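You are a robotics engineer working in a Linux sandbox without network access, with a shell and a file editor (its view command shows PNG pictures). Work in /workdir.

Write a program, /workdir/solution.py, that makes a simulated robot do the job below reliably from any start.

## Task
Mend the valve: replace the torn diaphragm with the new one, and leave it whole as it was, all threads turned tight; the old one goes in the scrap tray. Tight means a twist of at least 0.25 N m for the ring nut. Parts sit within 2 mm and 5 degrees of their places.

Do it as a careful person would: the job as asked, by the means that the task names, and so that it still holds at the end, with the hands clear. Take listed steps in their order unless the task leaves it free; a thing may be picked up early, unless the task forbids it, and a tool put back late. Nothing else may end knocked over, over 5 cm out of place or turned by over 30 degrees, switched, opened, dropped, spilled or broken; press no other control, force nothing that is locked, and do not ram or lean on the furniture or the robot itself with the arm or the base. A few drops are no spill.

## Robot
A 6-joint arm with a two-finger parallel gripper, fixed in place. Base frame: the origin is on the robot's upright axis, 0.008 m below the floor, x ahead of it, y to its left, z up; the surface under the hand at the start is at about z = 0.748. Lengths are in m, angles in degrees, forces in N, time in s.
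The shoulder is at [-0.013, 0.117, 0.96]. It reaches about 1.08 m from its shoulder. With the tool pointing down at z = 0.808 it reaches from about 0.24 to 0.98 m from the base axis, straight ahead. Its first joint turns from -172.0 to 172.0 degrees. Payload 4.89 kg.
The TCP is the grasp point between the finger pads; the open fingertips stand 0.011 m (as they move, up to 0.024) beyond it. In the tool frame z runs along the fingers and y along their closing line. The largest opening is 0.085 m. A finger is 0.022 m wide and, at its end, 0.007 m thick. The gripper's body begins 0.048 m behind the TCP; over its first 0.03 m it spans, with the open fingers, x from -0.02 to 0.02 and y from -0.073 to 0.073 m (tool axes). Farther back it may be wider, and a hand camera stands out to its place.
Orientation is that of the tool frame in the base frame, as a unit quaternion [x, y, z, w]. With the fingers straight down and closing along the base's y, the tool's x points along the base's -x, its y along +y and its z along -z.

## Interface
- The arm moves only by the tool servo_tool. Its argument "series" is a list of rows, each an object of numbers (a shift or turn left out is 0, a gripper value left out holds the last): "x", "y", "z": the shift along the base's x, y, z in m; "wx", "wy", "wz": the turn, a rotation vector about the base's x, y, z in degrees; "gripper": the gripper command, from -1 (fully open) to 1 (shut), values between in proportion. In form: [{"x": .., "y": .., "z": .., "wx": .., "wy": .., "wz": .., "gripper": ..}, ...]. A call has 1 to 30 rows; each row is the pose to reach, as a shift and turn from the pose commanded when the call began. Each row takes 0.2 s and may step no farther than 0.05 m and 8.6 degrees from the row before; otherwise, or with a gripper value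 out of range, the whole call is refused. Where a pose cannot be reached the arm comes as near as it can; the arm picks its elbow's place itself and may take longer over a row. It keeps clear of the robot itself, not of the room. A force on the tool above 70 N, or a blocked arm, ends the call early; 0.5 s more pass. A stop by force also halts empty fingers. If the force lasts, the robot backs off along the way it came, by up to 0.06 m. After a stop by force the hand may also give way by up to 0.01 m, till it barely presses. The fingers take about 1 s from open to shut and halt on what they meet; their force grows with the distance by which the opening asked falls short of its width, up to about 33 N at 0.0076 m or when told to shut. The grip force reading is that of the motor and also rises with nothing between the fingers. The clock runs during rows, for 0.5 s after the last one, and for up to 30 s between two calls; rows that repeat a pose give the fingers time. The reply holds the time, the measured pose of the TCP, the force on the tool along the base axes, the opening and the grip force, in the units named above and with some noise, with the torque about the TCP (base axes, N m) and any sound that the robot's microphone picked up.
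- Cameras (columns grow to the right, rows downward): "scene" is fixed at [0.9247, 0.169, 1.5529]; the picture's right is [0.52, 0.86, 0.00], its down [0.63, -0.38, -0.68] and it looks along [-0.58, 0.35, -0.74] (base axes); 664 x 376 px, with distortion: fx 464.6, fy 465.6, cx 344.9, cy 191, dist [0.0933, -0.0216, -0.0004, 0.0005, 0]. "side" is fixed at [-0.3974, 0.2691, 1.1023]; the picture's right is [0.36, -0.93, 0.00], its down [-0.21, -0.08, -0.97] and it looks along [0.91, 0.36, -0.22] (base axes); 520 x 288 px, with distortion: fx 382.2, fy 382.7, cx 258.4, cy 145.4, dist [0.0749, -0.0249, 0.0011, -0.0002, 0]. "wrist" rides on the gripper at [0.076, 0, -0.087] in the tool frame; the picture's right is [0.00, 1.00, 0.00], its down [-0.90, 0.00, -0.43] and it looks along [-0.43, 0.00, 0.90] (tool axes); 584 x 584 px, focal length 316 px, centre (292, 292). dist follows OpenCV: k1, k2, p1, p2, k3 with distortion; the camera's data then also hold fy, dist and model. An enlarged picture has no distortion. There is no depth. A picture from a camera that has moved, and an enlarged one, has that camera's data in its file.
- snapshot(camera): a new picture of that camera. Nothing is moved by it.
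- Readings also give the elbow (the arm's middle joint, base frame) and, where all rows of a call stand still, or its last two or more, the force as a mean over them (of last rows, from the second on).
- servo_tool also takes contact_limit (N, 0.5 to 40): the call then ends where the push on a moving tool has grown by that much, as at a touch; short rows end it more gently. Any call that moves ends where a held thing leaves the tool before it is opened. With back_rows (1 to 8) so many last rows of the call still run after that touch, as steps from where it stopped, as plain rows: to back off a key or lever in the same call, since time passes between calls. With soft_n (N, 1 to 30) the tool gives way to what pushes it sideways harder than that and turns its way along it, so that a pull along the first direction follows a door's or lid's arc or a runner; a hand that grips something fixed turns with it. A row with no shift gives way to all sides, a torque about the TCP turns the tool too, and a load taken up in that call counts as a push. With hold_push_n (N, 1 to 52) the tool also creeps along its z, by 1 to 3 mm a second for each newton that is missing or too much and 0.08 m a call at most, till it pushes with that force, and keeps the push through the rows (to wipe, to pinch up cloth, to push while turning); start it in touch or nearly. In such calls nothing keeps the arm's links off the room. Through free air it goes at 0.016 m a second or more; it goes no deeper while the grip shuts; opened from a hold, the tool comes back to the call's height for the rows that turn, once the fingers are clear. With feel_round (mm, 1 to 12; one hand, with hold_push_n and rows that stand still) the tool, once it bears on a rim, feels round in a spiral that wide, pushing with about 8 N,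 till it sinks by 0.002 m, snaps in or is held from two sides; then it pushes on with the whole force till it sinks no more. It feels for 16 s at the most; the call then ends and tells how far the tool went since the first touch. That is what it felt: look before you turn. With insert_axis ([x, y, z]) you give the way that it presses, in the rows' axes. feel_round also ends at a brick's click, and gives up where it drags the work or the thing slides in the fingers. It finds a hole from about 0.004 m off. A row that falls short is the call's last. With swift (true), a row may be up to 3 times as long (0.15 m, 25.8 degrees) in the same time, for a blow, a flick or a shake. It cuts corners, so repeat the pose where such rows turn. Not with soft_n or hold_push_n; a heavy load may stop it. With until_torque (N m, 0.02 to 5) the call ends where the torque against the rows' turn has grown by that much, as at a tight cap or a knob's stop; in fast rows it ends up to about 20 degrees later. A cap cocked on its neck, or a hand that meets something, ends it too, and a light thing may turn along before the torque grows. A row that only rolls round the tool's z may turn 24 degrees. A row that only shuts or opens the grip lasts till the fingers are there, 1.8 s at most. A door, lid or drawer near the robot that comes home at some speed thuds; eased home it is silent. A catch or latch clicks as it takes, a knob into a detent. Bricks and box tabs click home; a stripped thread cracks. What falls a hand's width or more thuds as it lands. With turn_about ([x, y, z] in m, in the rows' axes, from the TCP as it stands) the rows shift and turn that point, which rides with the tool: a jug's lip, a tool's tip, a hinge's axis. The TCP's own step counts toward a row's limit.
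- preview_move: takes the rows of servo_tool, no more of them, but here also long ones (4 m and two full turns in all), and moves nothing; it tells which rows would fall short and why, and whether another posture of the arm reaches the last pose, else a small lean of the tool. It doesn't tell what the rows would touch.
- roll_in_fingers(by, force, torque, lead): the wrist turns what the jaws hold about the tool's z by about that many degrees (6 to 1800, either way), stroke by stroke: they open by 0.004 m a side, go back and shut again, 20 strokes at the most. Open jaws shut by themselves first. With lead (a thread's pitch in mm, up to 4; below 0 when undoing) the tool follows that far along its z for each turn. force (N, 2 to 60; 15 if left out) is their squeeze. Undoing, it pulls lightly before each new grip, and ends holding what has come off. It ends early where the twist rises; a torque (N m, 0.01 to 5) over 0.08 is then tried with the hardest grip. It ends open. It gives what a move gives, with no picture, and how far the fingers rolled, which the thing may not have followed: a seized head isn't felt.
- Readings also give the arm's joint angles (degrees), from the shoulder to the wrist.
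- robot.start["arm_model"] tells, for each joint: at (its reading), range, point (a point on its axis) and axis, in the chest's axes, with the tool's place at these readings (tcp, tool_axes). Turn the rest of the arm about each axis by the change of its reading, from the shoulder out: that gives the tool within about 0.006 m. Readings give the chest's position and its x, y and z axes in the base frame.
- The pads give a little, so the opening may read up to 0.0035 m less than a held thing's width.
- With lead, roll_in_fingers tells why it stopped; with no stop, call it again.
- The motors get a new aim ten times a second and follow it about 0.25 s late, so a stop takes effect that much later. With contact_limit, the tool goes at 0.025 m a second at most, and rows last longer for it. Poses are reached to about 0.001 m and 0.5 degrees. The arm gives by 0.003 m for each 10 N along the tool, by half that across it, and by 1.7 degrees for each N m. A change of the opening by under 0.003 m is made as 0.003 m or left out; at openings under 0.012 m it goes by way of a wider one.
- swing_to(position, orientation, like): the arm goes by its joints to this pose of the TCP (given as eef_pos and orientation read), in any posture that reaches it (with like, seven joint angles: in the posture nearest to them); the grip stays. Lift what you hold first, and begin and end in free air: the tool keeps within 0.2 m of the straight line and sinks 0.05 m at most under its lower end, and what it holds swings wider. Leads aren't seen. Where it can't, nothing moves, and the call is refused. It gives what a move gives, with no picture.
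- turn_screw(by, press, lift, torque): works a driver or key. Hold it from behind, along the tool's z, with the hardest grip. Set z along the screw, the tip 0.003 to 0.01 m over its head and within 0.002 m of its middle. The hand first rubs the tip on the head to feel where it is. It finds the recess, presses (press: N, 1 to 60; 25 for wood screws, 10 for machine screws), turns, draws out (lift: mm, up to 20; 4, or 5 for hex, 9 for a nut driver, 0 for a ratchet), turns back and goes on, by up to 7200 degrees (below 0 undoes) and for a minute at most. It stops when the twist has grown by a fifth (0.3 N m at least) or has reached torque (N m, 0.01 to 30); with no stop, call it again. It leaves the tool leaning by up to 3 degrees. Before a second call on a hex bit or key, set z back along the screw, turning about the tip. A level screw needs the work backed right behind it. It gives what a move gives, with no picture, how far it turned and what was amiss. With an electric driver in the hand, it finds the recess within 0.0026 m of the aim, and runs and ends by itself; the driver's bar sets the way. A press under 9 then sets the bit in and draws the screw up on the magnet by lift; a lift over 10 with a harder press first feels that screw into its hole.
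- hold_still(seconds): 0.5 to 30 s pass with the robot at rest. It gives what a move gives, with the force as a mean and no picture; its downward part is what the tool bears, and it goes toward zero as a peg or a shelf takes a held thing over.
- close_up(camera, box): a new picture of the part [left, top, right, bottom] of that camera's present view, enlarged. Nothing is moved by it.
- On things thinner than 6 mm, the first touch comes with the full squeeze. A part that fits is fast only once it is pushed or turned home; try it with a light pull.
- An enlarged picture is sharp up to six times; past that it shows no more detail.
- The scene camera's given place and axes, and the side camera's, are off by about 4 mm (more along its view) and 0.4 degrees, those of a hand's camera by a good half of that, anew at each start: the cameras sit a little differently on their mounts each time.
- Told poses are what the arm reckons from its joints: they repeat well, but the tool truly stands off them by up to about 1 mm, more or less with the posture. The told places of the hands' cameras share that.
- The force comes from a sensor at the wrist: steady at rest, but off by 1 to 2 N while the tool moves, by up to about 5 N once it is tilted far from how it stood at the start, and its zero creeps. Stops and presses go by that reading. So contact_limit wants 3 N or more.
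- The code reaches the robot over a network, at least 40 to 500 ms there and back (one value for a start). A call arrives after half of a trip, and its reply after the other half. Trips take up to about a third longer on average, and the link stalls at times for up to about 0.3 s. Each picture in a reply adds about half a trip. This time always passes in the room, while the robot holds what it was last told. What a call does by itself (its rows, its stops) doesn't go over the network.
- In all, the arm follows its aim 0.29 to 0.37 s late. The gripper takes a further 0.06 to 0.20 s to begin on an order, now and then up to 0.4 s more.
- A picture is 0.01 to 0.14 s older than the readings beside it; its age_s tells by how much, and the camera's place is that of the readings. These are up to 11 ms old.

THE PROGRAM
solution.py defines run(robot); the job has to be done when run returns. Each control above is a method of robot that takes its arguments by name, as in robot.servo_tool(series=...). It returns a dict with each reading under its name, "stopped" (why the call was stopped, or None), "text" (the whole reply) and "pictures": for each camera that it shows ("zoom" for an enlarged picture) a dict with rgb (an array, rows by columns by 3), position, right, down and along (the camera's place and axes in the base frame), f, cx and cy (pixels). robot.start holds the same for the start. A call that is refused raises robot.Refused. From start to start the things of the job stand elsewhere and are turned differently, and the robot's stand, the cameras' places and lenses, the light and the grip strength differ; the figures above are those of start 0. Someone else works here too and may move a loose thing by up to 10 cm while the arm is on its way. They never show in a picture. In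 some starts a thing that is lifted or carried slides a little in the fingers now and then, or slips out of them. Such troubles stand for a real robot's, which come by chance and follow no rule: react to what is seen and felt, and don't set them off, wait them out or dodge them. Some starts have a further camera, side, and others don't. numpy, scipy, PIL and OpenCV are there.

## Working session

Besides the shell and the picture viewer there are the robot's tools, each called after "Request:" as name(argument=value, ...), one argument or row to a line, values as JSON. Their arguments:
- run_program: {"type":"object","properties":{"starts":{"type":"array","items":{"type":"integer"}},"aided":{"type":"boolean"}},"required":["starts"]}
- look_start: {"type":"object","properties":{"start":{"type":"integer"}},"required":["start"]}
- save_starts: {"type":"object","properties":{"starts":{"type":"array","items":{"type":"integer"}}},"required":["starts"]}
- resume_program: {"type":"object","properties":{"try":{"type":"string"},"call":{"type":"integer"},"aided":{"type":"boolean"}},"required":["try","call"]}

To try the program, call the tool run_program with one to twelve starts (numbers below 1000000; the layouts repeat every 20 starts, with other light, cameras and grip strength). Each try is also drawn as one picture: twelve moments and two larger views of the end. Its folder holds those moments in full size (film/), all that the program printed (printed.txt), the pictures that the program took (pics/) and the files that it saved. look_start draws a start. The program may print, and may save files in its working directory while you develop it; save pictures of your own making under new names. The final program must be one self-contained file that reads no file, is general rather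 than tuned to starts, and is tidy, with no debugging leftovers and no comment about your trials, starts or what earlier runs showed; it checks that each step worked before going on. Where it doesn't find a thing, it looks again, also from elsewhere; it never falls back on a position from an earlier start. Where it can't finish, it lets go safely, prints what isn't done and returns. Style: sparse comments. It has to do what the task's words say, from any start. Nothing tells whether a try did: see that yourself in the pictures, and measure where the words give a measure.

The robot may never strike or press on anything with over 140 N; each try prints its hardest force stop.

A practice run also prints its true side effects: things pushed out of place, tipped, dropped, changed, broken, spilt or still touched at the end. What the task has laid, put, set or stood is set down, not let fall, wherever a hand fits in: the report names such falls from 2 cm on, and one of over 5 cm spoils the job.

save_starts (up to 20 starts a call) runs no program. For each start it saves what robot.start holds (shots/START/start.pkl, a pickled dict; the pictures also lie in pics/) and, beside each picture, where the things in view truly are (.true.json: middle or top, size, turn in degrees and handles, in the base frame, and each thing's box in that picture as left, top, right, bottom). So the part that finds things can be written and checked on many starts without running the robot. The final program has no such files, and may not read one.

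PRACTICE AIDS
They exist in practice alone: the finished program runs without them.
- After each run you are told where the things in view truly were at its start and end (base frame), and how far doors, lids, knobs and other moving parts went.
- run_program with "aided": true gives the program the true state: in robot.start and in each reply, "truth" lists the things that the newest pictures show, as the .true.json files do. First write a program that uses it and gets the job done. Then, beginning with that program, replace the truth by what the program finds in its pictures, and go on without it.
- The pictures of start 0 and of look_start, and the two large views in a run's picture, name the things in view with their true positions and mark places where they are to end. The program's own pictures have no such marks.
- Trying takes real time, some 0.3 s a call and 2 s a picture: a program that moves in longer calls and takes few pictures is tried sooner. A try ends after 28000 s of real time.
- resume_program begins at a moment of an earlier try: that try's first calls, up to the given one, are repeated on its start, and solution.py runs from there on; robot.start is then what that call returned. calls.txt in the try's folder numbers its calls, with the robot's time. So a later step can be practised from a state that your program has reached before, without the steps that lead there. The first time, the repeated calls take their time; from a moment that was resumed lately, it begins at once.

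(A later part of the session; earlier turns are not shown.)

```bash
cd /workdir && cat src/c_robot.py src/d_vision.py
```

```text
# ---------------------------------------------------------------- the robot's build

SHOULDER = np.array([0.06, 0.0, 0.96])
LEANS = [-R[:, 2] for R in tilted((0, 10, 20, 28, 36, 42, 48), 12)]


def wrist_of(p, z):
    """The middle of the wrist, and the axes of the fourth and fifth joints, for a tool at p along z."""
    middle = p - 0.242 * z
    ray = middle - SHOULDER
    across = heading(bearing(ray) + np.degrees(np.arccos(min(1.0, 0.134 / norm(ray[:2])))))
    return middle, across, unit(np.cross(z, across))


def tool_pose(p, z, roll):
    x = turn(z * roll) @ -wrist_of(p, z)[2]
    return Pose(p, np.c_[x, np.cross(z, x), z])


def roll_of(pose):
    return -bearing(-wrist_of(pose.p, pose.z)[2] @ pose.R)


def blend(a, b, t):
    """A pose between two others, on a way that keeps the last joint inside its range."""
    return tool_pose(a.p + (b.p - a.p) * t, unit(a.z + (b.z - a.z) * t), roll_of(a) + (roll_of(b) - roll_of(a)) * t)


def overreach(pose):
    middle, across, out = wrist_of(pose.p, pose.z)
    return norm(middle - 0.134 * across - 0.1 * out - SHOULDER) - 0.808


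def reachable(pose):
    return -0.55 < overreach(pose) < 0 and abs(roll_of(pose)) < 165


def within_reach(pose):
    return pose + heading(bearing(pose.p - SHOULDER)) * -1.15 * max(0.0, overreach(pose))


def tip_reach(opening):
    """How far the fingertips stand beyond the TCP."""
    return np.sqrt(0.057 ** 2 - (opening / 2 - 0.0063) ** 2) - 0.033


def hand_boxes(opening):
    half, tip = opening / 2, tip_reach(opening)
    boxes = [([-0.038, -0.075, -0.1], [0.038, 0.075, -0.06]), ([-0.02, -0.075, -0.06], [0.02, 0.075, -0.048])]
    for s in (-1, 1):
        boxes.append(([-0.0115, s * (half + 0.0006), -0.05], [0.0115, s * (half + 0.009), tip + 0.0005]))
        boxes.append(([-0.008, s * (half + 0.007), -0.05], [0.008, s * (half + 0.02), tip - 0.002]))
        boxes.append(([-0.02, s * (half + 0.002), -0.05], [0.02, s * 0.075, tip - 0.038]))
    return boxes


def hand_points(opening):
    camera = ([0.04, -0.03, -0.125], [0.105, 0.03, -0.07])
    clouds = [np.meshgrid(*(np.linspace(a, b, int(abs(b - a) / 0.008) + 2) for a, b in zip(*box)))
              for box in hand_boxes(opening) + [camera]]
    return np.concatenate([np.stack(cloud, -1).reshape(-1, 3) for cloud in clouds])


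def arm_points(pose, hand):
    """Points of the hand and of the underside of the wrist and forearm, in the base frame."""
    middle, across, out = wrist_of(pose.p, pose.z)
    forearm = middle - 0.1 * out - 0.134 * across
    joints = np.array([middle + 0.09 * pose.z, middle, middle - 0.1 * out, forearm + 0.067 * across, forearm,
                       forearm + 0.1 * unit(SHOULDER - forearm)])
    return np.concatenate([pose.out(hand), (joints[:, None] + grid(0.05, 0.025) - 0.05 * UP).reshape(-1, 3)])


# ---------------------------------------------------------------- seeing

Fit = namedtuple("Fit", "pose size score")
DIRECTIONS = 8


def blur(image, sigma):
    return cv2.GaussianBlur(image, (0, 0), sigma)


def ramp(x, low, high):
    return np.clip((x - low) / (high - low), 0, 1)


def sample(image, uv):
    return cv2.remap(image, uv.astype(np.float32), None, cv2.INTER_LINEAR, borderMode=cv2.BORDER_REPLICATE)


class View:
    """A picture with its camera; mount is the correction of the camera's told pose."""

    def __init__(self, picture, mount=Pose([0, 0, 0]), tool=None, opening=WIDE):
        axes = np.array([picture[k] for k in ("right", "down", "along")]).T
        self.told = Pose(picture["position"], Rotation.from_matrix(axes).as_matrix())
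        self.camera = self.told * mount
        self.f, self.centre = picture["f"], np.array([picture["cx"], picture["cy"]]) - 0.5
        self.rgb = (picture["rgb"] / 140).astype(np.float32)
        self.tone = blur(np.sqrt(self.rgb + 0.03), 0.8)
        self.tool, self.opening = tool, opening
        self.cached = None

    def project(self, X):
        v = self.camera.into(X)
        return self.centre + self.f * v[..., :2] / np.maximum(v[..., 2:], 1e-3)

    def on_level(self, uv, z):
        rays = np.insert((uv - self.centre) / self.f, 2, 1.0, axis=-1) @ self.camera.R.T
        return self.camera.p + rays * (z - self.camera.p[2]) / np.minimum(rays[..., 2:], -1e-3)

    def shows(self, X):
        """Which points are in the picture and not behind the hand."""
        uv = self.project(X)
        seen = ((uv > 3) & (uv < np.array(self.rgb.shape[1::-1]) - 4)).all(-1)
        if self.tool is None:
            return seen
        eye = self.tool.into(self.camera.p)
        ray = self.tool.into(X) - eye + 1e-9
        for low, high in hand_boxes(self.opening):
            a, b = (low - eye) / ray, (high - eye) / ray
            enter, leave = np.minimum(a, b).max(-1), np.maximum(a, b).min(-1)
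            seen &= ~((enter < leave) & (enter < 1) & (leave > 0))
        return seen

    def evidence(self, pixels_per_mm):
        """Coarse maps, one for each direction of edge and of glint and one for each colour."""
        if self.cached:
            return self.cached
        shrink = min(1.0, 3.0 / pixels_per_mm)
        mm = pixels_per_mm * shrink
        rgb = cv2.resize(self.rgb, None, fx=shrink, fy=shrink, interpolation=cv2.INTER_AREA)
        tone = blur(np.sqrt(rgb + 0.03), 0.7)
        gx, gy = cv2.Sobel(tone, -1, 1, 0) / 8, cv2.Sobel(tone, -1, 0, 1) / 8
        xx, yy, xy = (gx * gx).sum(2), (gy * gy).sum(2), (gx * gy).sum(2)
        slope = np.sqrt(xx + yy)
        crisp = np.maximum(slope - 0.7 * blur(slope, mm) - 0.002, 0)
        edges = crisp / (crisp + 0.012), np.arctan2(2 * xy, xx - yy) / 2
        grey = blur(tone.mean(2), 0.3 * mm)
        xx, yy, xy = (-cv2.Sobel(grey, -1, i, j) / 4 * mm * mm for i, j in ((2, 0), (0, 2), (1, 1)))
        ridge = np.maximum((xx + yy) / 2 + np.hypot((xx - yy) / 2, xy), 0)
        glints = ridge ** 2 / (ridge ** 2 + 0.2 ** 2), np.arctan2(2 * xy, xx - yy) / 2
        maps = []
        for (strength, across), spread in ((edges, 5), (glints, 3)):
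            kernel = cv2.getStructuringElement(cv2.MORPH_ELLIPSE, (spread, spread))
            for k in range(DIRECTIONS):
                aligned = strength * np.cos(across - k * np.pi / DIRECTIONS) ** 12
                maps.append(blur(cv2.dilate(aligned, kernel), 0.3 * spread))
        r, g, b = np.moveaxis(blur(rgb, 0.7) + 0.02, 2, 0)
        top = np.maximum(np.maximum(r, g), b)
        plain = ramp(1 - np.minimum(np.minimum(r, g), b) / top, 0.5, 0.3)
        busy = ramp(blur(ridge, 1.2 * mm), 0.04, 0.12)
        maps += [ramp((b - r) / (b + r), 0.15, 0.3), ramp((g - np.maximum(r, b)) / g, 0.05, 0.18),
                 ramp(top, 0.85, 0.6) * plain, ramp(top, 0.2, 0.45) * plain, ramp((r - b) / (r + b), 0.08, 0.18),
                 busy, 1 - busy]
        self.cached = np.stack(maps), shrink
        return self.cached


def marks_in(view, shape, pose, size, step, others=()):
    """A shape's marks that this view shows, in the base frame."""
    points, along, kinds = shape.marks(pose.into(view.camera.p) / size, step)
    points, along = pose.out(points * size), along @ pose.R.T
    seen = view.shows(points)
    for other, at in others:
        seen &= ~other.hides(at.into(points) / size, at.into(view.camera.p) / size)
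    return points[seen], along[seen], kinds[seen]


def normals_in(view, points, along):
    uv = view.project(points)
    return uv, unit(view.project(points + along * 1e-4) - uv)[:, ::-1] * [1, -1]


def scan(view, shape, size, poses, shifts, others=(), keep=6):
    """Tries each pose with each shift, and returns those that match the view best."""
    middle = UP * shape.height * size / 2
    maps, shrink = view.evidence(view.f * size / norm(poses[0].out(middle) - view.camera.p))
    _, rows, columns = maps.shape
    steps = (shifts @ view.camera.R).astype(np.float32)
    cx, cy = ((view.centre + 0.5) * shrink).tolist()
    found = []
    for pose in poses:
        points, along, kinds = marks_in(view, shape, pose, size, 3.0, others)
        lines = kinds <= GLINT
        if lines.sum() < 15 or lines.all():
            continue
        normal = normals_in(view, points, along)[1]
        direction = np.round(np.arctan2(normal[:, 1], normal[:, 0]) / np.pi * DIRECTIONS).astype(int) % DIRECTIONS
        layer = np.where(lines, kinds * DIRECTIONS + direction, 2 * DIRECTIONS + kinds - BLUE)
        v = view.camera.into(points).astype(np.float32)
        zoom = float(view.f * shrink) / (v[:, 2] + steps[:, 2:])
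        column = np.clip((v[:, 0] + steps[:, :1]) * zoom + cx, 0, columns - 1).astype(np.int32)
        row = np.clip((v[:, 1] + steps[:, 1:2]) * zoom + cy, 0, rows - 1).astype(np.int32)
        weights = np.where(lines, 0.75 / lines.sum(), 0.25 / (~lines).sum()).astype(np.float32)
        scores = maps.take((layer * rows + row) * columns + column) @ weights
        found.append((scores.max() * min(1, lines.sum() / 35), pose + shifts[scores.argmax()]))
    return [pose for _, pose in sorted(found, key=lambda item: -item[0])[:keep]]


def match_lines(view, uv, normal, kinds, mm, reach):
    """For each mark, the way along its normal to the likeliest edge or glint, and its strength."""
    half = int(2.5 * reach + 0.8 * mm) + 3
    t = np.arange(-half, half + 1.0)
    across = uv[:, None] + normal[:, None] * t[:, None]
    aside = normal[:, None, ::-1] * [1.5, -1.5]
    left, middle, right = (sample(view.tone, across + aside * k) for k in (-1, 0, 1))
    tone = (left + middle + right) / 3
    edge = np.maximum(norm(np.gradient(tone, axis=1)) - norm(right - left) / 2, 0)
    grey, gap = cv2.GaussianBlur(tone.mean(2), (0, 1), 0.25 * mm), int(0.8 * mm) + 1
    glint = np.maximum(grey - (np.roll(grey, gap, 1) + np.roll(grey, -gap, 1)) / 2, 0) / 6
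    response = np.where((kinds == GLINT)[:, None], glint, edge)
    before, here, after = response[:, :-2], response[:, 1:-1], response[:, 2:]
    strength = here / (here + 0.008) * ((here >= before) & (here > after))
    best = (strength * here ** 0.25 * np.exp(-0.5 * (t[1:-1] / reach) ** 2)).argmax(1)
    before, here, after, strength = (a[np.arange(len(uv)), best] for a in (before, here, after, strength))
    return t[best + 1] + 0.5 * (before - after) / np.minimum(before + after - 2 * here, -1e-6), strength


def refine(views, shape, pose, size, others=(), sized=False, mounted=False, gripped=False, upright=False,
           reaches=(1.2, 0.8, 0.6, 0.4, 0.3, 0.2, 0.2)):
    """Pulls a shape onto its edges in the views.

    sized and mounted also free its size and the camera's mount; gripped keeps its axis midway
    between the pads, and upright keeps it vertical.
    """
    slack = np.array([5.0] * 3 + [0.1] * 3 + [0.03 if sized else 1e-7]
                     + ([3.0] * 3 + [0.0005] * 3 if mounted else [1e-7] * 6))
    for reach in reaches:
        rows, wanted, weights, scores = [], [], [], []
        middle = pose.out(UP * shape.height * size / 2)
        for view in views:
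            points, along, kinds = marks_in(view, shape, pose, size, 1.0, others)
            lines = kinds <= GLINT
            if lines.sum() < 30 or lines.all():
                return Fit(pose, size, 0.0)
            mm = view.f * size / norm(middle - view.camera.p)
            maps, shrink = view.evidence(mm)
            column, row = ((view.project(points[~lines]) + 0.5) * shrink).astype(int).T
            colours = maps[2 * DIRECTIONS + kinds[~lines] - BLUE, row, column].mean()
            points = points[lines]
            uv, normal = normals_in(view, points, along[lines])
            offset, strength = match_lines(view, uv, normal, kinds[lines], mm, max(reach * mm, 1.0))
            v = view.camera.into(points) * 1000
            slope = np.c_[normal, -(normal * v[:, :2]).sum(1) / v[:, 2]] * view.f / v[:, 2:] / mm
            push, arm = slope @ view.camera.R.T, (points - middle) * 1000
            rows.append(np.c_[push, np.cross(arm, push), (arm * push).sum(1), -slope, -np.cross(v, slope)])
            wanted.append(offset / mm)
            weights.append(strength)
            hits = strength * np.exp(-0.5 * (offset / max(0.25 * mm, 1.0)) ** 2)
            scores.append(hits.sum() / max(len(hits), 100) * (0.5 + 0.5 * colours))
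        rows, wanted, weights = (np.concatenate(a) for a in (rows, wanted, weights))
        ties = np.zeros((2, 14))
        if gripped:
            tool = views[0].tool
            y = tool.R[:, 1]
            ties[0, :3], ties[0, 13] = y * 3, 3000 * y @ (tool.p - middle)
            ties[1, 3:6], ties[1, 13] = np.cross(pose.z, y) * 100, -100 * pose.z @ y
        elif upright:
            ties[[0, 1], [3, 4]], ties[:, 13] = 3000, 3000 * np.cross(pose.z, UP)[:2]
        x = np.zeros(13)
        for _ in range(4):
            w = 10 * weights / (1 + ((wanted - rows @ x) / (0.6 * reach)) ** 2) ** 2
            x = np.linalg.solve(rows.T @ (rows * w[:, None]) + ties[:, :13].T @ ties[:, :13] + np.diag(slack ** -2),
                                rows.T @ (w * wanted) + ties[:, :13].T @ ties[:, 13])
        size *= 1 + x[6]
        R = turn(np.degrees(x[3:6])) @ pose.R
        pose = Pose(middle + x[:3] / 1000 - R[:, 2] * shape.height * size / 2, R)
        for view in views if mounted else ():
            view.camera = view.camera * Pose(x[7:10] / 1000, turn(np.degrees(x[10:])))
    return Fit(pose, size, float(np.mean(scores) + min(scores)) / 2)


def best_fit(views, shape, size, poses, shifts, others=(), keep=6, **freedom):
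    fits = [refine(views, shape, pose, size, others, **freedom)
            for pose in scan(views[-1], shape, size, poses, shifts, others, keep)]
    return max(fits, key=lambda fit: fit.score, default=Fit(poses[0], size, 0.0))


def intersect(sights):
    """The place, camera mount and size that best agree with fits in single views."""
    rows = [np.c_[np.eye(3), -view.told.R, (view.camera.p - fit.pose.p) / fit.size] for view, fit in sights]
    rows.append(np.c_[np.zeros((3, 3)), 0.1 * np.eye(3), np.zeros(3)])
    sums = [view.told.p for view, _ in sights] + [np.zeros(3)]
    x = np.linalg.lstsq(np.concatenate(rows), np.concatenate(sums), rcond=None)[0]
    return Pose(x[:3]), Pose(x[3:6]), x[6]
```

```bash
cd /workdir && cat src/e_arm.py src/f_bench.py
```

```text
# ---------------------------------------------------------------- moving

class Arm:
    def __init__(self, robot):
        self.robot, self.reading = robot, robot.start
        self.lens = View(robot.start["pictures"]["wrist"])
        self.lens.camera = self.pose.inv() * self.lens.told
        self.mount = Pose([0, 0, 0])

    @property
    def pose(self):
        return Pose(self.reading["eef_pos"], Rotation.from_quat(self.reading["orientation"]).as_matrix())

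    @property
    def opening(self):
        return self.reading["grip_width"]

    def servo(self, rows, **options):
        self.reading = self.robot.servo_tool(series=rows, **options)
        return self.reading["stopped"]

    def roll(self, **options):
        self.reading = self.robot.roll_in_fingers(**options)
        return self.reading["stopped"]

    def grip(self, opening):
        self.servo([{"gripper": float(1 - 2 * min(opening, WIDE) / WIDE)}, {}, {}])

    def follow(self, corners, step=0.04, opening=None, **options):
        """Moves through the poses; returns why it was stopped, or None."""
        origin, path = self.pose, []
        for a, b in zip([origin] + corners, corners):
            probes = [blend(a, b, t).R for t in np.linspace(0, 1, 9)]
            turning = 8 * max(norm(turn_vector(Q @ R.T)) for Q, R in zip(probes, probes[1:]))
            count = int(max(norm(b.p - a.p) / step, turning / 8)) + 1
            path += [blend(a, b, i / count) for i in range(1, count)] + [b, b]
        path.append(path[-1])
        jaws = {} if opening is None else {"gripper": float(1 - 2 * opening / WIDE)}
        for first in range(0, len(path), 30):
            piece = path[first:first + 30]
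            moves = [np.r_[pose.p - origin.p, turn_vector(pose.R @ origin.R.T)].tolist() for pose in piece]
            if self.servo([dict(zip(("x", "y", "z", "wx", "wy", "wz"), move), **jaws) for move in moves], **options):
                break
            origin = piece[-1]
        return self.reading["stopped"]

    def feel(self, shift, step=0.005, limit=4):
        """A straight move that ends at a touch."""
        return self.follow([self.pose + shift], step, contact_limit=limit)

    def line_up(self, target):
        """Takes out the sideways error that a move has left."""
        for _ in range(5):
            error = target.p - self.pose.p
            error -= target.z * (error @ target.z)
            if norm(error) < 0.00035:
                break
            self.follow([self.pose + 0.8 * error])

    def picture(self, middle=None, radius=None):
        """A close-up of a ball in space, or of all that the hand camera sees."""
        full = np.array(self.lens.rgb.shape[1::-1])
        box = np.r_[0, 0, full]
        if middle is not None:
            point = self.pose.into(middle)
            half = min(self.lens.f * radius / self.lens.camera.into(point)[2], full.min() / 2)
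            centre = np.clip(self.lens.project(point), half, full - half)
            box = np.r_[centre - half, centre + half]
        reply = self.robot.close_up(camera="wrist", box=[int(v) for v in box])
        return View(reply["pictures"]["zoom"], self.mount, self.pose, self.opening)

    def scene_picture(self):
        rows, columns, _ = self.robot.start["pictures"]["scene"]["rgb"].shape
        return View(self.robot.close_up(camera="scene", box=[0, 0, columns, rows])["pictures"]["zoom"])


# ---------------------------------------------------------------- the bench

class Patch(namedtuple("Patch", "pose half")):
    def covers(self, points, margin=0.0):
        return (np.abs(self.pose.into(points)[..., :2]) < self.half + margin).all(-1)


class Chart:
    """A level raster round a frame, on which pictures and heights are laid out."""

    def __init__(self, frame, half, cell):
        self.frame, self.half, self.cell = frame, half, cell
        count = 2 * round(half / cell) + 1
        self.local = grid(half, cell).reshape(count, count, 3)
        self.points = frame.out(self.local)

    def cells(self, points):
        cells = np.round((self.frame.into(points)[..., :2] + self.half) / self.cell)
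        return np.clip(cells, 0, len(self.local) - 1).astype(np.int32)

    def disc(self, radius):
        return cv2.getStructuringElement(cv2.MORPH_ELLIPSE, (2 * round(radius / self.cell) + 1,) * 2)

    def colours(self, view, height):
        uv = view.project(self.points + UP * height).clip(-9, 9999).astype(np.float32)
        return cv2.remap(blur(view.rgb, 0.7), uv, None, cv2.INTER_LINEAR) + 0.03

    def rectangles(self, mask, height, gap):
        mask = cv2.morphologyEx(mask.astype(np.uint8), cv2.MORPH_OPEN, self.disc(0.004))
        for contour in cv2.findContours(cv2.dilate(mask, self.disc(gap / 2)), cv2.RETR_LIST, cv2.CHAIN_APPROX_SIMPLE)[0]:
            if cv2.contourArea(contour, oriented=True) < 0:
                centre, sides, yaw = cv2.minAreaRect(contour)
                pose = Pose([*(np.array(centre) * self.cell - self.half), height],
                            turn(UP * (yaw if sides[0] > sides[1] else yaw + 90)))
                yield Patch(self.frame * pose, (np.sort(sides)[::-1] * self.cell - gap) / 2)

    def patches(self, ratio, height, least, most, gap):
        """Areas with sides between least and most that keep their outline as the threshold rises."""
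        found, before = [], []
        for threshold in np.geomspace(0.85, 3, 24):
            now = [p for p in self.rectangles(ratio > threshold, height, gap)
                   if least < 2 * p.half[1] and 2 * p.half[0] < most]
            found += [patch for patch in now if not any(p.covers(patch.pose.p) for p in found)
                      and any(norm(patch.pose.p - p.pose.p) + norm(patch.half - p.half) < 0.008 for p in before)]
            before = now
        return found

    def blueness(self, view):
        r, g, b = np.moveaxis(self.colours(view, 0.005), 2, 0)
        return b / (0.7 * r + 0.3 * g) * (b > 0.25)

    def discs(self, view):
        return [patch.pose.p for patch in self.patches(self.blueness(view), 0.0, 0.016, 0.06, 0.008)]

    def trays(self, view):
        r, g, _ = np.moveaxis(self.colours(view, 0.018), 2, 0)
        return self.patches(r / g * (r > 1.4 * g), 0.018, 0.06, 0.17, 0.016)

    def valves(self, view, hand):
        """Where a green dome may stand on a blue plate, those nearest to a red tray and the hand first."""
        r, g, b = np.moveaxis(self.colours(view, 0.088), 2, 0)
        green = ramp(g / np.maximum(r, b), 1.15, 1.35) ** 2 + 1e-4
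        weights = [green * plate.covers(self.points) for plate in self.patches(self.blueness(view), 0.0, 0.07, 0.3, 0.056)]
        spots = [np.tensordot(w, self.points) / w.sum() for w in weights]
        trays = self.trays(view)
        return sorted((spot for spot in spots if 0.3 < norm((spot - SHOULDER)[:2]) < 1.0),
                      key=lambda spot: norm(spot - hand) + 2 * min((norm(spot - t.pose.p) for t in trays), default=0))


class Part:
    """A loose part. In nominal millimetres: it is gripped where it is width wide, at the height hold,
    with the fingertips depth lower; it sits at seat over the valve's origin, and first meets it at entry.
    rests are the tilts at which it can lie.
    """

    def __init__(self, name, shape, width, hold, depth, seat, entry, rests):
        self.name, self.shape, self.rests = name, shape, rests
        self.width, self.hold, self.depth, self.seat, self.entry = width, hold, depth, seat, entry
        self.pose = None


class Bench(Chart):
    """The valve's body and what stands round it; x runs along the pipe and y away from the robot."""
    VALVE_HEIGHT, BOARD_STEP = 58.0, 0.009
    PLATE, PIPE = (79.5, 51.5, 9.0), (78.0, 20.0, 48.0)

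    def __init__(self, valve, size, view):
        self.valve, self.size = Pose(valve), size
        foot = valve - UP * self.VALVE_HEIGHT * size
        near = Chart(Pose(foot), 0.14, 0.002)
        blue = near.blueness(view)
        blue = ramp(blue / np.median(blue), 1.1, 1.3)
        yaw = max(range(180), key=lambda a: blue[self.block(Pose(foot, turn(UP * a)), self.PLATE).covers(near.points)].mean())
        yaw += 180 * (heading(yaw + 90) @ (foot - SHOULDER) < 0)
        super().__init__(Pose(foot, turn(UP * yaw)), 0.56, 0.002)
        self.tray = None
        self.survey(view)
        ticks = self.local[0, :, 0]
        edges = []
        for share, limit in ((self.bare[abs(ticks) < 0.04].mean(0), 0.34), (self.bare[:, abs(ticks) < 0.1].mean(1), 0.15)):
            bare = ticks[(share > 0.3) & (abs(ticks) > 0.05)]
            edges.append((bare[bare < 0].max(initial=-limit), bare[bare > 0].min(initial=limit)))
        self.board = Patch(self.frame * Pose([*np.mean(edges, 1), 0]), np.ptp(edges, 1) / 2)
        self.back = max(edges[1][1], 0.12) + 0.03

    def block(self, pose, sides):
        return Patch(pose, np.array(sides[:2]) * self.size)

    def survey(self, view):
        """Notes where the table is bare, where blue discs lie and where the tray stands."""
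        rgb = self.colours(view, -self.BOARD_STEP / 2)
        tint, lit = rgb / rgb.sum(2, keepdims=True), rgb.max(2) > 0.4
        off = norm(tint - np.median(tint[lit & (self.local[..., 1] < -0.07)], 0))
        bare = lit & (off < 0.5 * np.median(off[lit & (norm(self.local - 0.09 * LEFT) < 0.04)]))
        self.bare = cv2.medianBlur(bare.astype(np.uint8), 7)
        self.blue_spots = [spot for spot in self.discs(view) if not self.block(self.frame, self.PLATE).covers(spot)]
        self.spot_tray(view)

    def spot_tray(self, view):
        near = self.tray.pose.p if self.tray else self.frame.p
        tray = min(self.trays(view), key=lambda patch: norm(patch.pose.p - near), default=None)
        self.tray = tray or self.tray
        return tray

    def floor(self, points):
        level = self.frame.p[2] - self.BOARD_STEP * ~self.board.covers(points)
        level = level + self.PLATE[2] * self.size * self.block(self.frame, self.PLATE).covers(points)
        return level + 0.004 * self.tray.covers(points) if self.tray else level

    def heights(self, parts, margin):
        """How high things stand on each cell, grown sideways by the margin."""
        top = self.floor(self.points)
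        # The leaflet leans back from behind the board.
        raised = [(self.local[..., 1] > self.back, np.minimum(2 * (self.local[..., 1] - self.back), 0.27)),
                  (self.block(self.frame, self.PIPE).covers(self.points), self.PIPE[2] * self.size)]
        if self.tray:
            raised.append((self.tray.covers(self.points) & ~self.tray.covers(self.points, -0.008), 0.022))
        for where, height in raised:
            top = np.where(where, self.frame.p[2] + height, top)
        for shape, pose in [(NECK, self.valve)] + [(part.shape, part.pose) for part in parts]:
            rings = pose.out(shape.hull * self.size).reshape(len(shape.profile), -1, 3)
            for band in np.concatenate([rings[:-1], rings[1:]], 1):
                layer = cv2.fillConvexPoly(np.zeros_like(top), cv2.convexHull(self.cells(band)), band[:, 2].max())
                top = np.maximum(top, layer)
        return cv2.dilate(top.astype(np.float32), self.disc(margin))

    def gap(self, top, points):
        column, row = self.cells(points).T
        return (points[:, 2] - top[row, column]).min()

    def free_spot(self, taken):
        """A bare place on the table, near the valve and in easy reach, with room for the open hand."""
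        room = cv2.distanceTransform(self.bare * (self.local[..., 1] < 0), cv2.DIST_L2, 5) * self.cell
        for spot in taken:
            room = np.minimum(room, norm((self.points - spot)[..., :2]) - 0.055)
        stretch = norm((self.points - SHOULDER)[..., :2])
        cost = norm(self.local) + 20 * (np.maximum(0.055 - room, 0) + np.maximum(abs(stretch - 0.6) - 0.22, 0))
        best = np.unravel_index(cost.argmin(), cost.shape)
        if room[best] < 0.035:
            raise Setback("there is no free place on the table")
        return self.points[best] - UP * self.BOARD_STEP
```

```bash
cd /workdir && cat src/g_job.py
```

```text
# ---------------------------------------------------------------- the job

class Repair:
    CALIBRATION = ((0.2, 0, 30), (0.09, 0, 120), (0.09, 20, 60), (0.065, 0, 0), (0.08, -20, 0), (0.08, 20, 0),
                   (0.08, 0, -80))
    PITCH, TWIST = 2.3, 0.45

    def __init__(self, robot):
        self.arm = Arm(robot)
        self.bench = self.size = self.held = self.in_hand = None
        self.nut = Part("ring nut", NUT, 54.9, 12.0, 7.0, -2.35, 17.0, (0, 14, 90, 166, 180))
        self.bonnet = Part("bonnet", BONNET, 24.2, 46.0, 10.0, 0.0, 22.0, (0, 16, 102))
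        self.spring = Part("spring", SPRING, 18.9, 15.0, 6.0, -0.5, 22.0, (0, 90))
        self.torn = Part("torn diaphragm", TORN_DIAPHRAGM, 11.2, 18.5, 6.0, -4.0, 6.2, (0, 22, 119))
        self.new = Part("new diaphragm", NEW_DIAPHRAGM, 11.2, 18.5, 6.0, -4.0, 6.2, (0, 22, 119))
        self.parts = [self.nut, self.bonnet, self.spring, self.torn, self.new]

    # ---- where things are

    def middle(self, part, pose=None):
        return (pose or part.pose).out(UP * part.shape.height * self.size / 2)

    def seat(self, part):
        return self.bench.valve + UP * part.seat * self.size

    def on_valve(self, part):
        return norm((self.middle(part) - self.bench.valve.p)[:2]) < 0.03 and self.middle(part)[2] > self.bench.valve.p[2]

    def seated(self, part):
        return norm(self.middle(part) - self.middle(part, self.seat(part))) < 0.0016 and angle(part.pose.z, UP) < 3.5

    def lying(self, but=None):
        return [part for part in self.parts if part.pose and part not in (but, self.held)]

    def screens(self, part, spot):
        """The shapes that may hide some of a part at this spot."""
        shapes = [(NECK, self.bench.valve)] + [(other.shape, other.pose) for other in self.lying(part)]
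        return [(shape, pose) for shape, pose in shapes if norm(pose.p - spot) < 0.09]

    def resting(self, part, spot, R):
        """The pose of a part with its middle over the spot and its lowest point level with it."""
        lowest = (part.shape.hull @ R[2]).min() * self.size
        return Pose(spot - np.r_[self.middle(part, Pose([0, 0, 0], R))[:2], lowest], R)

    # ---- getting about

    def outline(self, opening):
        points = hand_points(opening)
        return np.r_[points, self.in_hand.out(self.held.shape.hull * self.size)] if self.held else points

    def check_grip(self):
        part = self.held
        if part:
            part.pose = self.arm.pose * self.in_hand
            if not -0.005 < self.arm.opening - part.width * self.size < 0.003:
                self.held = None
                raise Setback(f"the {part.name} is not in the fingers")

    def travel(self, target, opening=None):
        """Goes to a pose, over whatever stands in the way."""
        start, corners = self.arm.pose, [target]
        if self.bench:
            top = self.bench.heights(self.lying(), 0.014)
            hand = np.r_[self.outline(self.arm.opening), hand_points(opening or self.arm.opening)]
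            path = [blend(start, target, t) for t in np.linspace(0, 1, 30)]
            lacks = [(pose.p[2], 0.012 - self.bench.gap(top, arm_points(pose, hand))) for pose in path]
            cruise = max((z + lack for z, lack in lacks if lack > 0), default=0)
        else:
            cruise = target.p[2]
        corners[:0] = [within_reach(pose + UP * (cruise - pose.p[2])) for pose in (start, target)
                       if cruise > pose.p[2] + 0.003]
        stopped = self.arm.follow(corners, 0.025 if self.held else 0.04, opening)
        self.check_grip()
        if norm(self.arm.pose.p - target.p) > 0.008:
            raise Setback(f"the arm did not get through ({stopped})")

    def look_at(self, spot, radius, distance=0.08, lean=0, roll=0, unlike=None):
        """A close-up from the nearest pose to the one asked that is in reach and has a free view."""
        top, hand = self.bench.heights(self.lying(), 0.008), hand_points(WIDE)
        wanted = turn(heading(bearing(spot - SHOULDER) - 90) * lean) @ -UP
        choices = sorted(((angle(z, wanted) + abs(r - roll) / 5 + 500 * extra, z, r, extra) for z in LEANS
                          for r in range(-160, 161, 20) for extra in (0, 0.04, 0.08)), key=lambda choice: choice[0])
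        for _, z, r, extra in choices:
            pose = tool_pose(spot - z * (distance + extra), z, r)
            ray = unit(pose.out(self.arm.lens.camera.p) - spot)
            if (reachable(pose) and angle(ray, UP) < 65 and not (unlike and angle(ray, unit(unlike.camera.p - spot)) < 22)
                    and self.bench.gap(top, np.r_[arm_points(pose, hand), spot + np.outer(np.r_[0.06:0.16:0.01], ray)]) > 0.01):
                self.travel(pose, WIDE)
                return self.arm.picture(spot, radius)
        return None

    def overview(self, spot):
        """A picture of the bench from above the spot, with the camera on the robot's side."""
        pose = within_reach(tool_pose(np.r_[spot[:2], SURFACE + 0.3], -UP, 0))
        if self.bench:
            roll = (bearing(-pose.R[:, 0]) - bearing(self.bench.frame.R[:, 1]) + 180) % 360 - 180
            pose = tool_pose(pose.p, -UP, roll)
        self.travel(pose, None if self.held else WIDE)
        return self.arm.picture()

    def survey(self):
        self.bench.survey(self.overview(self.bench.frame.out(-0.05 * LEFT)))

    # ---- finding things

    def find_valve(self):
        chart, home = Chart(Pose(UP * SURFACE), 1.2, 0.004), self.arm.pose.p
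        for side in (None, 0, 35, -35, 70, -70):
            if side is None:
                view = self.arm.scene_picture()
            else:
                view = self.overview(SHOULDER + 0.6 * heading(bearing(home - SHOULDER) + side))
            for hint in chart.valves(view, home)[:2]:
                wide = self.overview(hint - 0.04 * heading(bearing(hint - SHOULDER)))
                if any(self.calibrate(spot, wide) for spot in chart.valves(wide, hint)[:1]):
                    return
                self.bench = None
        raise Setback("the valve was not found")

    def calibrate(self, spot, wide):
        """Measures the valve's place and size, and the hand camera's mount, from views round the bonnet."""
        view = self.arm.picture(spot + UP * 0.09, 0.075)
        fit = max((best_fit([view], DOME, size, [Pose(spot + UP * Bench.VALVE_HEIGHT * size)], grid(0.04, 0.0015),
                            upright=True) for size in np.geomspace(0.00085, 0.00135, 20)), key=lambda f: f.score)
        if fit.score < 0.35:
            return False
        self.size, self.bonnet.pose = fit.size, fit.pose
        self.bench = Bench(fit.pose.p, fit.size, wide)
        sights = [(view, fit)]
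        for distance, lean, roll in self.CALIBRATION:
            view = self.look_at(self.middle(self.bonnet), 0.05, distance, lean, roll)
            poses = [self.bonnet.pose + UP * rise for rise in np.arange(-0.018, 0.019, 0.006)]
            fit = view and best_fit([view], DOME, self.size, poses, grid(0.016, 0.001), upright=True)
            if fit and fit.score > 0.35:
                sights.append((view, fit))
            if len(sights) < 2:
                return False
            self.bonnet.pose, self.arm.mount, self.size = intersect(sights)
        views, fit = [view for view, _ in sights[1:]], Fit(self.bonnet.pose, self.size, 0.0)
        for view in views:
            view.camera = view.told * self.arm.mount
        for _ in range(2):
            fit = refine(views, DOME, fit.pose, fit.size, sized=True, mounted=True)
        if fit.score < DOME.enough or len(views) < 4:
            return False
        self.size, self.arm.mount = fit.size, views[0].told.inv() * views[0].camera
        valve = self.middle(self.bonnet, fit.pose) - UP * BONNET.height * self.size / 2
        self.bench = Bench(valve, self.size, self.overview(self.bench.frame.out(-0.05 * LEFT)))
        for part in (self.nut, self.bonnet, self.spring, self.torn):
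            part.pose = self.seat(part)
        return True

    def examine(self, part, poses, spread):
        """Looks for the part round these poses, and confirms it from a second side."""
        shape, spot = part.shape, self.middle(part, poses[0])
        radius = np.hypot(shape.radius, shape.height / 2) * self.size + 0.005
        first = self.look_at(spot, radius + spread, 0.07 + spread, roll=60)
        if not first:
            return False
        poses = [pose * Pose([0, 0, 0], turn(UP * spin)) for pose in poses for spin in shape.spins]
        fit = best_fit([first], shape, self.size, poses, grid(spread, 0.001 + spread / 50), self.screens(part, spot))
        spot = self.middle(part, fit.pose)
        second = fit.score > shape.enough and self.look_at(spot, radius + 0.005, 0.04 + radius, unlike=first)
        if not second:
            return False
        depths = np.outer(np.arange(-0.015, 0.015, 0.0007), unit(spot - first.camera.p))
        poses = [fit.pose * Pose([0, 0, 0], turn(UP * spin)) for spin in shape.spins]
        fit = best_fit([first, second], shape, self.size, poses, depths, self.screens(part, spot))
        if fit.score > shape.enough:
            part.pose = fit.pose
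        return fit.score > shape.enough

    def guesses(self, part):
        """Where to look for a part: where it was last, on the valve, at blue spots, and all over the bench."""
        def lies_at(spot):
            spot = np.r_[spot[:2], self.bench.floor(spot)]
            return [self.resting(part, spot, R) for R in tilted(part.rests, 15)]

        bench, last = self.bench, self.middle(part) if part.pose else self.bench.frame.p
        if part.pose:
            yield [part.pose], 0.012
            if norm((last - bench.valve.p)[:2]) < 0.05:
                middles = [self.middle(part, self.seat(part)) + UP * rise for rise in (0, 0.008, 0.02)]
                yield [Pose(p, R) * Pose(-self.middle(part, Pose([0, 0, 0]))) for p in middles
                       for R in tilted((0, 15, 30, 45), 15)], 0.012
        if part is self.new:
            self.survey()
            for spot in sorted(bench.blue_spots, key=lambda spot: norm(spot - last)):
                if bench.frame.into(spot)[1] < bench.back + 0.02:
                    yield lies_at(spot), 0.03
        tiles = last + grid(0.54, 0.09) @ bench.frame.R.T
        for spot in tiles[np.argsort(norm(tiles - last))]:
            x, y, _ = bench.frame.into(spot)
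            if abs(x) < 0.48 and -0.33 < y < bench.back + 0.04:
                yield lies_at(spot), 0.05

    def locate(self, part):
        if not any(self.examine(part, poses, spread) for poses, spread in self.guesses(part)):
            raise Setback(f"the {part.name} was not found")

    # ---- handling

    def plan_grasp(self, part):
        """The tool pose that takes the part most nearly along its axis, and the opening to come with."""
        top, axis = self.bench.heights(self.lying(part), 0.002), part.pose.z
        width, hold = part.width * self.size, part.pose.out(UP * part.hold * self.size)
        depth = part.depth * self.size
        if part is self.nut:
            # The palm has to clear the bonnet when the nut is right down.
            depth = min(depth, 0.043 + tip_reach(width) - (BONNET.height - part.seat - part.hold) * self.size)
        choices = []
        for z in [-UP if angle(axis, UP) < 2 else -axis] * (angle(axis, UP) < 48) + LEANS:
            skew = angle(z, -axis)
            if skew < 2:
                turns = [tool_pose(hold, z, roll).R for roll in range(-150, 151, 15)]
            else:
                turns = [np.c_[np.cross(y, z), y, z] for y in np.outer([1, -1], unit(np.cross(z, axis)))]
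            for R in turns:
                for aside, spare in ((0, 0.02), (0, 0.008), (0.006, 0.012), (-0.006, 0.012)):
                    pose = Pose(hold + R @ [aside, 0, depth - tip_reach(width)], R)
                    choices.append((max(skew, 2) + abs(roll_of(pose)) / 20 + 1500 * abs(aside) - 400 * spare, pose, spare))
        for _, pose, spare in sorted(choices, key=lambda choice: choice[0]):
            opening = min(WIDE, width + spare)
            hand = np.r_[hand_points(opening), hand_points(width + 0.004)]
            way = [pose + pose.z * -back for back in (0, 0.015, 0.03)]
            if all(reachable(at) and self.bench.gap(top, arm_points(at, hand)) > 0.0005
                   and not part.shape.contains(part.pose.into(at.out(hand)) / self.size).any() for at in way):
                return pose, opening
        raise Setback(f"the fingers cannot get at the {part.name}")

    def reach_for(self, part):
        """Brings the open fingers round a part that has just been located."""
        grasp, opening = self.plan_grasp(part)
        self.travel(grasp + grasp.z * -0.035, opening)
        self.arm.line_up(grasp)
        if self.arm.feel(grasp.z * ((grasp.p - self.arm.pose.p) @ grasp.z), limit=6):
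            raise Setback(f"the fingers met something on their way to the {part.name}")

    def pick(self, part):
        self.reach_for(part)
        on_valve, self.in_hand = self.on_valve(part), self.arm.pose.inv() * part.pose
        if part is self.nut and on_valve:
            self.unscrew()
        self.arm.grip(0)
        self.held = part
        self.check_grip()
        rise = self.bench.valve.p[2] + (part.entry + 6) * self.size - part.pose.p[2] if on_valve else 0
        stopped = self.arm.feel(UP * max(rise, 0.012), limit=20)
        self.check_grip()
        if stopped:
            self.release()
            raise Setback(f"the {part.name} does not come free")

    def look_in_hand(self):
        """Measures how the part sits in the fingers."""
        part = self.held
        shape, spot = part.shape, self.middle(part)
        view = self.arm.picture(spot, np.hypot(shape.radius, shape.height / 2) * self.size + 0.012)
        tool, pivot = self.arm.pose, Pose(self.in_hand.out(UP * part.hold * self.size))
        poses = [tool * pivot * Pose([0, 0, 0], turn(LEFT * tilt)) * pivot.inv() * self.in_hand * Pose([0, 0, 0], turn(UP * spin))
                 for tilt in range(-24, 25, 6) for spin in shape.spins]
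        shifts = grid(0.01, 0.001)[:, [0, 2, 1]] @ tool.R.T
        screens = self.screens(part, spot)
        kept = refine([view], shape, part.pose, self.size, screens, gripped=True, reaches=(0.6, 0.4, 0.3, 0.2, 0.2))
        slid = best_fit([view], shape, self.size, poses, shifts, screens, gripped=True)
        fit = slid if slid.score > kept.score + 0.03 else kept
        if fit.score < 0.8 * shape.enough:
            return False
        part.pose, self.in_hand = fit.pose, tool.inv() * fit.pose
        return True

    def release(self):
        part, self.held = self.held, None
        self.arm.grip(self.arm.opening + 0.014)
        self.arm.follow([self.arm.pose + self.arm.pose.z * -0.03], 0.01)
        if angle(part.pose.z, UP) < 30 and not self.on_valve(part):
            spot = self.middle(part)
            part.pose = self.resting(part, np.r_[spot[:2], self.bench.floor(spot)], swing(part.pose.z, UP) @ part.pose.R)

    def plan_setting(self, spot):
        """The tool pose that stands the held part on the spot, as nearly upright as the hand allows."""
        part = self.held
        top, hand = self.bench.heights(self.lying(), 0.004), hand_points(min(WIDE, self.arm.opening + 0.014))
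        upright = swing(part.pose.z, UP) @ self.arm.pose.R
        lean, choices = angle(upright[:, 2], -UP), []
        for limit in range(50, 0, -10):
            eased = turn(unit(np.cross(upright[:, 2], -UP)) * max(0, lean - limit)) @ upright
            for spin in range(0, 360, 10):
                pose = self.resting(part, spot, turn(UP * spin) @ eased @ self.in_hand.R) * self.in_hand.inv()
                choices.append((abs(roll_of(pose)) / 20 - limit, pose))
        for _, pose in sorted(choices, key=lambda choice: choice[0]):
            if reachable(pose + UP * 0.03) and self.bench.gap(top, arm_points(pose, hand)) > 0.002:
                return pose
        raise Setback(f"there is no way to set the {part.name} down")

    def set_down(self, spot):
        part = self.held
        self.travel(self.plan_setting(spot) + UP * 0.025)
        self.look_in_hand()
        target = self.plan_setting(spot)
        self.arm.follow([target + UP * 0.012], 0.01)
        touched = self.arm.feel(UP * -0.025, 0.002)
        self.check_grip()
        if not touched or self.arm.pose.p[2] > target.p[2] + 0.007:
            raise Setback(f"the {part.name} did not touch down where it should")
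        self.release()

    def park(self):
        self.set_down(self.bench.free_spot([self.middle(part) for part in self.lying() if not self.on_valve(part)]))

    def make_ready(self, part):
        """Finds the part and, where it lies awkwardly, stands it upright in easy reach."""
        for _ in range(4):
            self.locate(part)
            if angle(self.plan_grasp(part)[0].z, -part.pose.z) < 3:
                return
            self.pick(part)
            self.park()
        raise Setback(f"the {part.name} does not stand upright")

    def lower_in(self, part, slack):
        """Lowers a part down the valve's axis, and lets go if it bears within slack of its seat."""
        def aim(level):
            return Pose(self.bench.valve.p + UP * level, swing(part.pose.z, UP) @ part.pose.R) * self.in_hand.inv()

        if not self.held:
            self.make_ready(part)
            self.pick(part)
        clear = (BONNET.height if part is self.nut else part.entry) * self.size + 0.016
        self.travel(tool_pose(aim(clear).p, -UP, 0))
        for nudge in (0 * UP, 0 * UP, AHEAD, -AHEAD, LEFT, -LEFT):
            if not self.look_in_hand() or angle(self.in_hand.z, -UP) > 12:
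                break
            target = aim(part.entry * self.size + 0.004) + 0.0012 * nudge
            self.arm.follow([aim(clear)])
            if not self.arm.feel(target.p - self.arm.pose.p):
                self.arm.line_up(target)
                self.arm.feel(UP * ((part.seat - part.entry) * self.size - 0.01), 0.002)
            self.check_grip()
            if part.pose.p[2] - self.seat(part).p[2] < slack:
                return self.release()
            self.arm.feel(UP * (aim(clear).p[2] - self.arm.pose.p[2]), limit=20)
            self.check_grip()
        raise Setback(f"the {part.name} does not go in")

    # ---- the steps

    def unscrew(self):
        for _ in range(3):
            self.arm.roll(by=-1800, force=30, torque=1.5, lead=-1000 * self.PITCH * self.size)
            if self.arm.opening < self.nut.width * self.size + 0.003:
                return
        raise Setback("the ring nut does not come off")

    def take_off(self, part):
        self.locate(part)
        if self.on_valve(part):
            self.pick(part)
            self.park()

    def scrapped(self):
        self.locate(self.torn)
        tray = self.bench.spot_tray(self.arm.picture()) if not self.on_valve(self.torn) else None
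        return tray and tray.covers(self.middle(self.torn), -0.018) and self.torn.pose.p[2] < tray.pose.p[2]

    def scrap(self):
        for _ in range(3):
            if self.scrapped():
                return
            self.pick(self.torn)
            self.set_down(self.find_tray().pose.p - UP * 0.014)
        raise Setback("the torn diaphragm is not in the tray")

    def find_tray(self):
        for side in (0, -0.2, 0.2, 0):
            if self.bench.tray:
                known = self.bench.tray.pose.p
                self.travel(within_reach(tool_pose(known + UP * 0.09 + 0.03 * heading(bearing(known - SHOULDER)), -UP, 0)))
                tray = self.bench.spot_tray(self.arm.picture())
                if tray and norm(tray.pose.p - known) < 0.025:
                    return tray
            self.bench.spot_tray(self.overview(self.bench.frame.out(AHEAD * side)))
        raise Setback("the scrap tray was not found")

    def put_in(self, part):
        self.lower_in(part, 0.003)
        part.pose = Pose(self.seat(part).p, part.pose.R)
        self.locate(part)
        if not self.seated(part):
            raise Setback(f"the {part.name} is not on its seat")

    def screw_on(self):
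        nut = self.nut
        self.lower_in(nut, 11 * self.size)
        for _ in range(2):
            self.locate(nut)
            self.reach_for(nut)
            self.arm.roll(by=1800, force=20, torque=self.TWIST, lead=1000 * self.PITCH * self.size)
        self.locate(nut)

    def let_go(self):
        """Sets down what is held and draws the open hand back."""
        if self.held:
            self.survey()
            self.park()
        self.arm.grip(self.arm.opening + 0.014)
        self.arm.follow([within_reach(self.arm.pose + self.arm.pose.z * -0.04)], 0.01)

    def steps(self):
        return [("find the valve", self.find_valve),
                ("find the new diaphragm", lambda: self.make_ready(self.new)),
                ("take off the ring nut", lambda: self.take_off(self.nut)),
                ("take off the bonnet", lambda: self.take_off(self.bonnet)),
                ("take out the spring", lambda: self.take_off(self.spring)),
                ("put the torn diaphragm in the scrap tray", self.scrap),
                ("put in the new diaphragm", lambda: self.put_in(self.new)),
                ("put in the spring", lambda: self.put_in(self.spring)),
                ("put on the bonnet", lambda: self.put_in(self.bonnet)),
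                ("screw the ring nut tight", self.screw_on),
                ("take the hand clear", self.survey)]

    def attempt(self, step, tries):
        """Runs a step until it works; returns the last trouble if it never does."""
        trouble = None
        for _ in range(tries):
            try:
                if trouble:
                    self.let_go()
                return step()
            except (Setback, self.arm.robot.Refused) as error:
                trouble = error
        return trouble


def run(robot):
    repair = Repair(robot)
    steps = repair.steps()
    for done, (_, step) in enumerate(steps):
        trouble = repair.attempt(step, 3)
        if trouble:
            repair.attempt(repair.let_go, 2)
            print(f"Stopped: {trouble}. Not done: {'; '.join(name for name, _ in steps[done:])}.")
            return
    print("The valve is mended and the torn diaphragm is in the scrap tray.")
```

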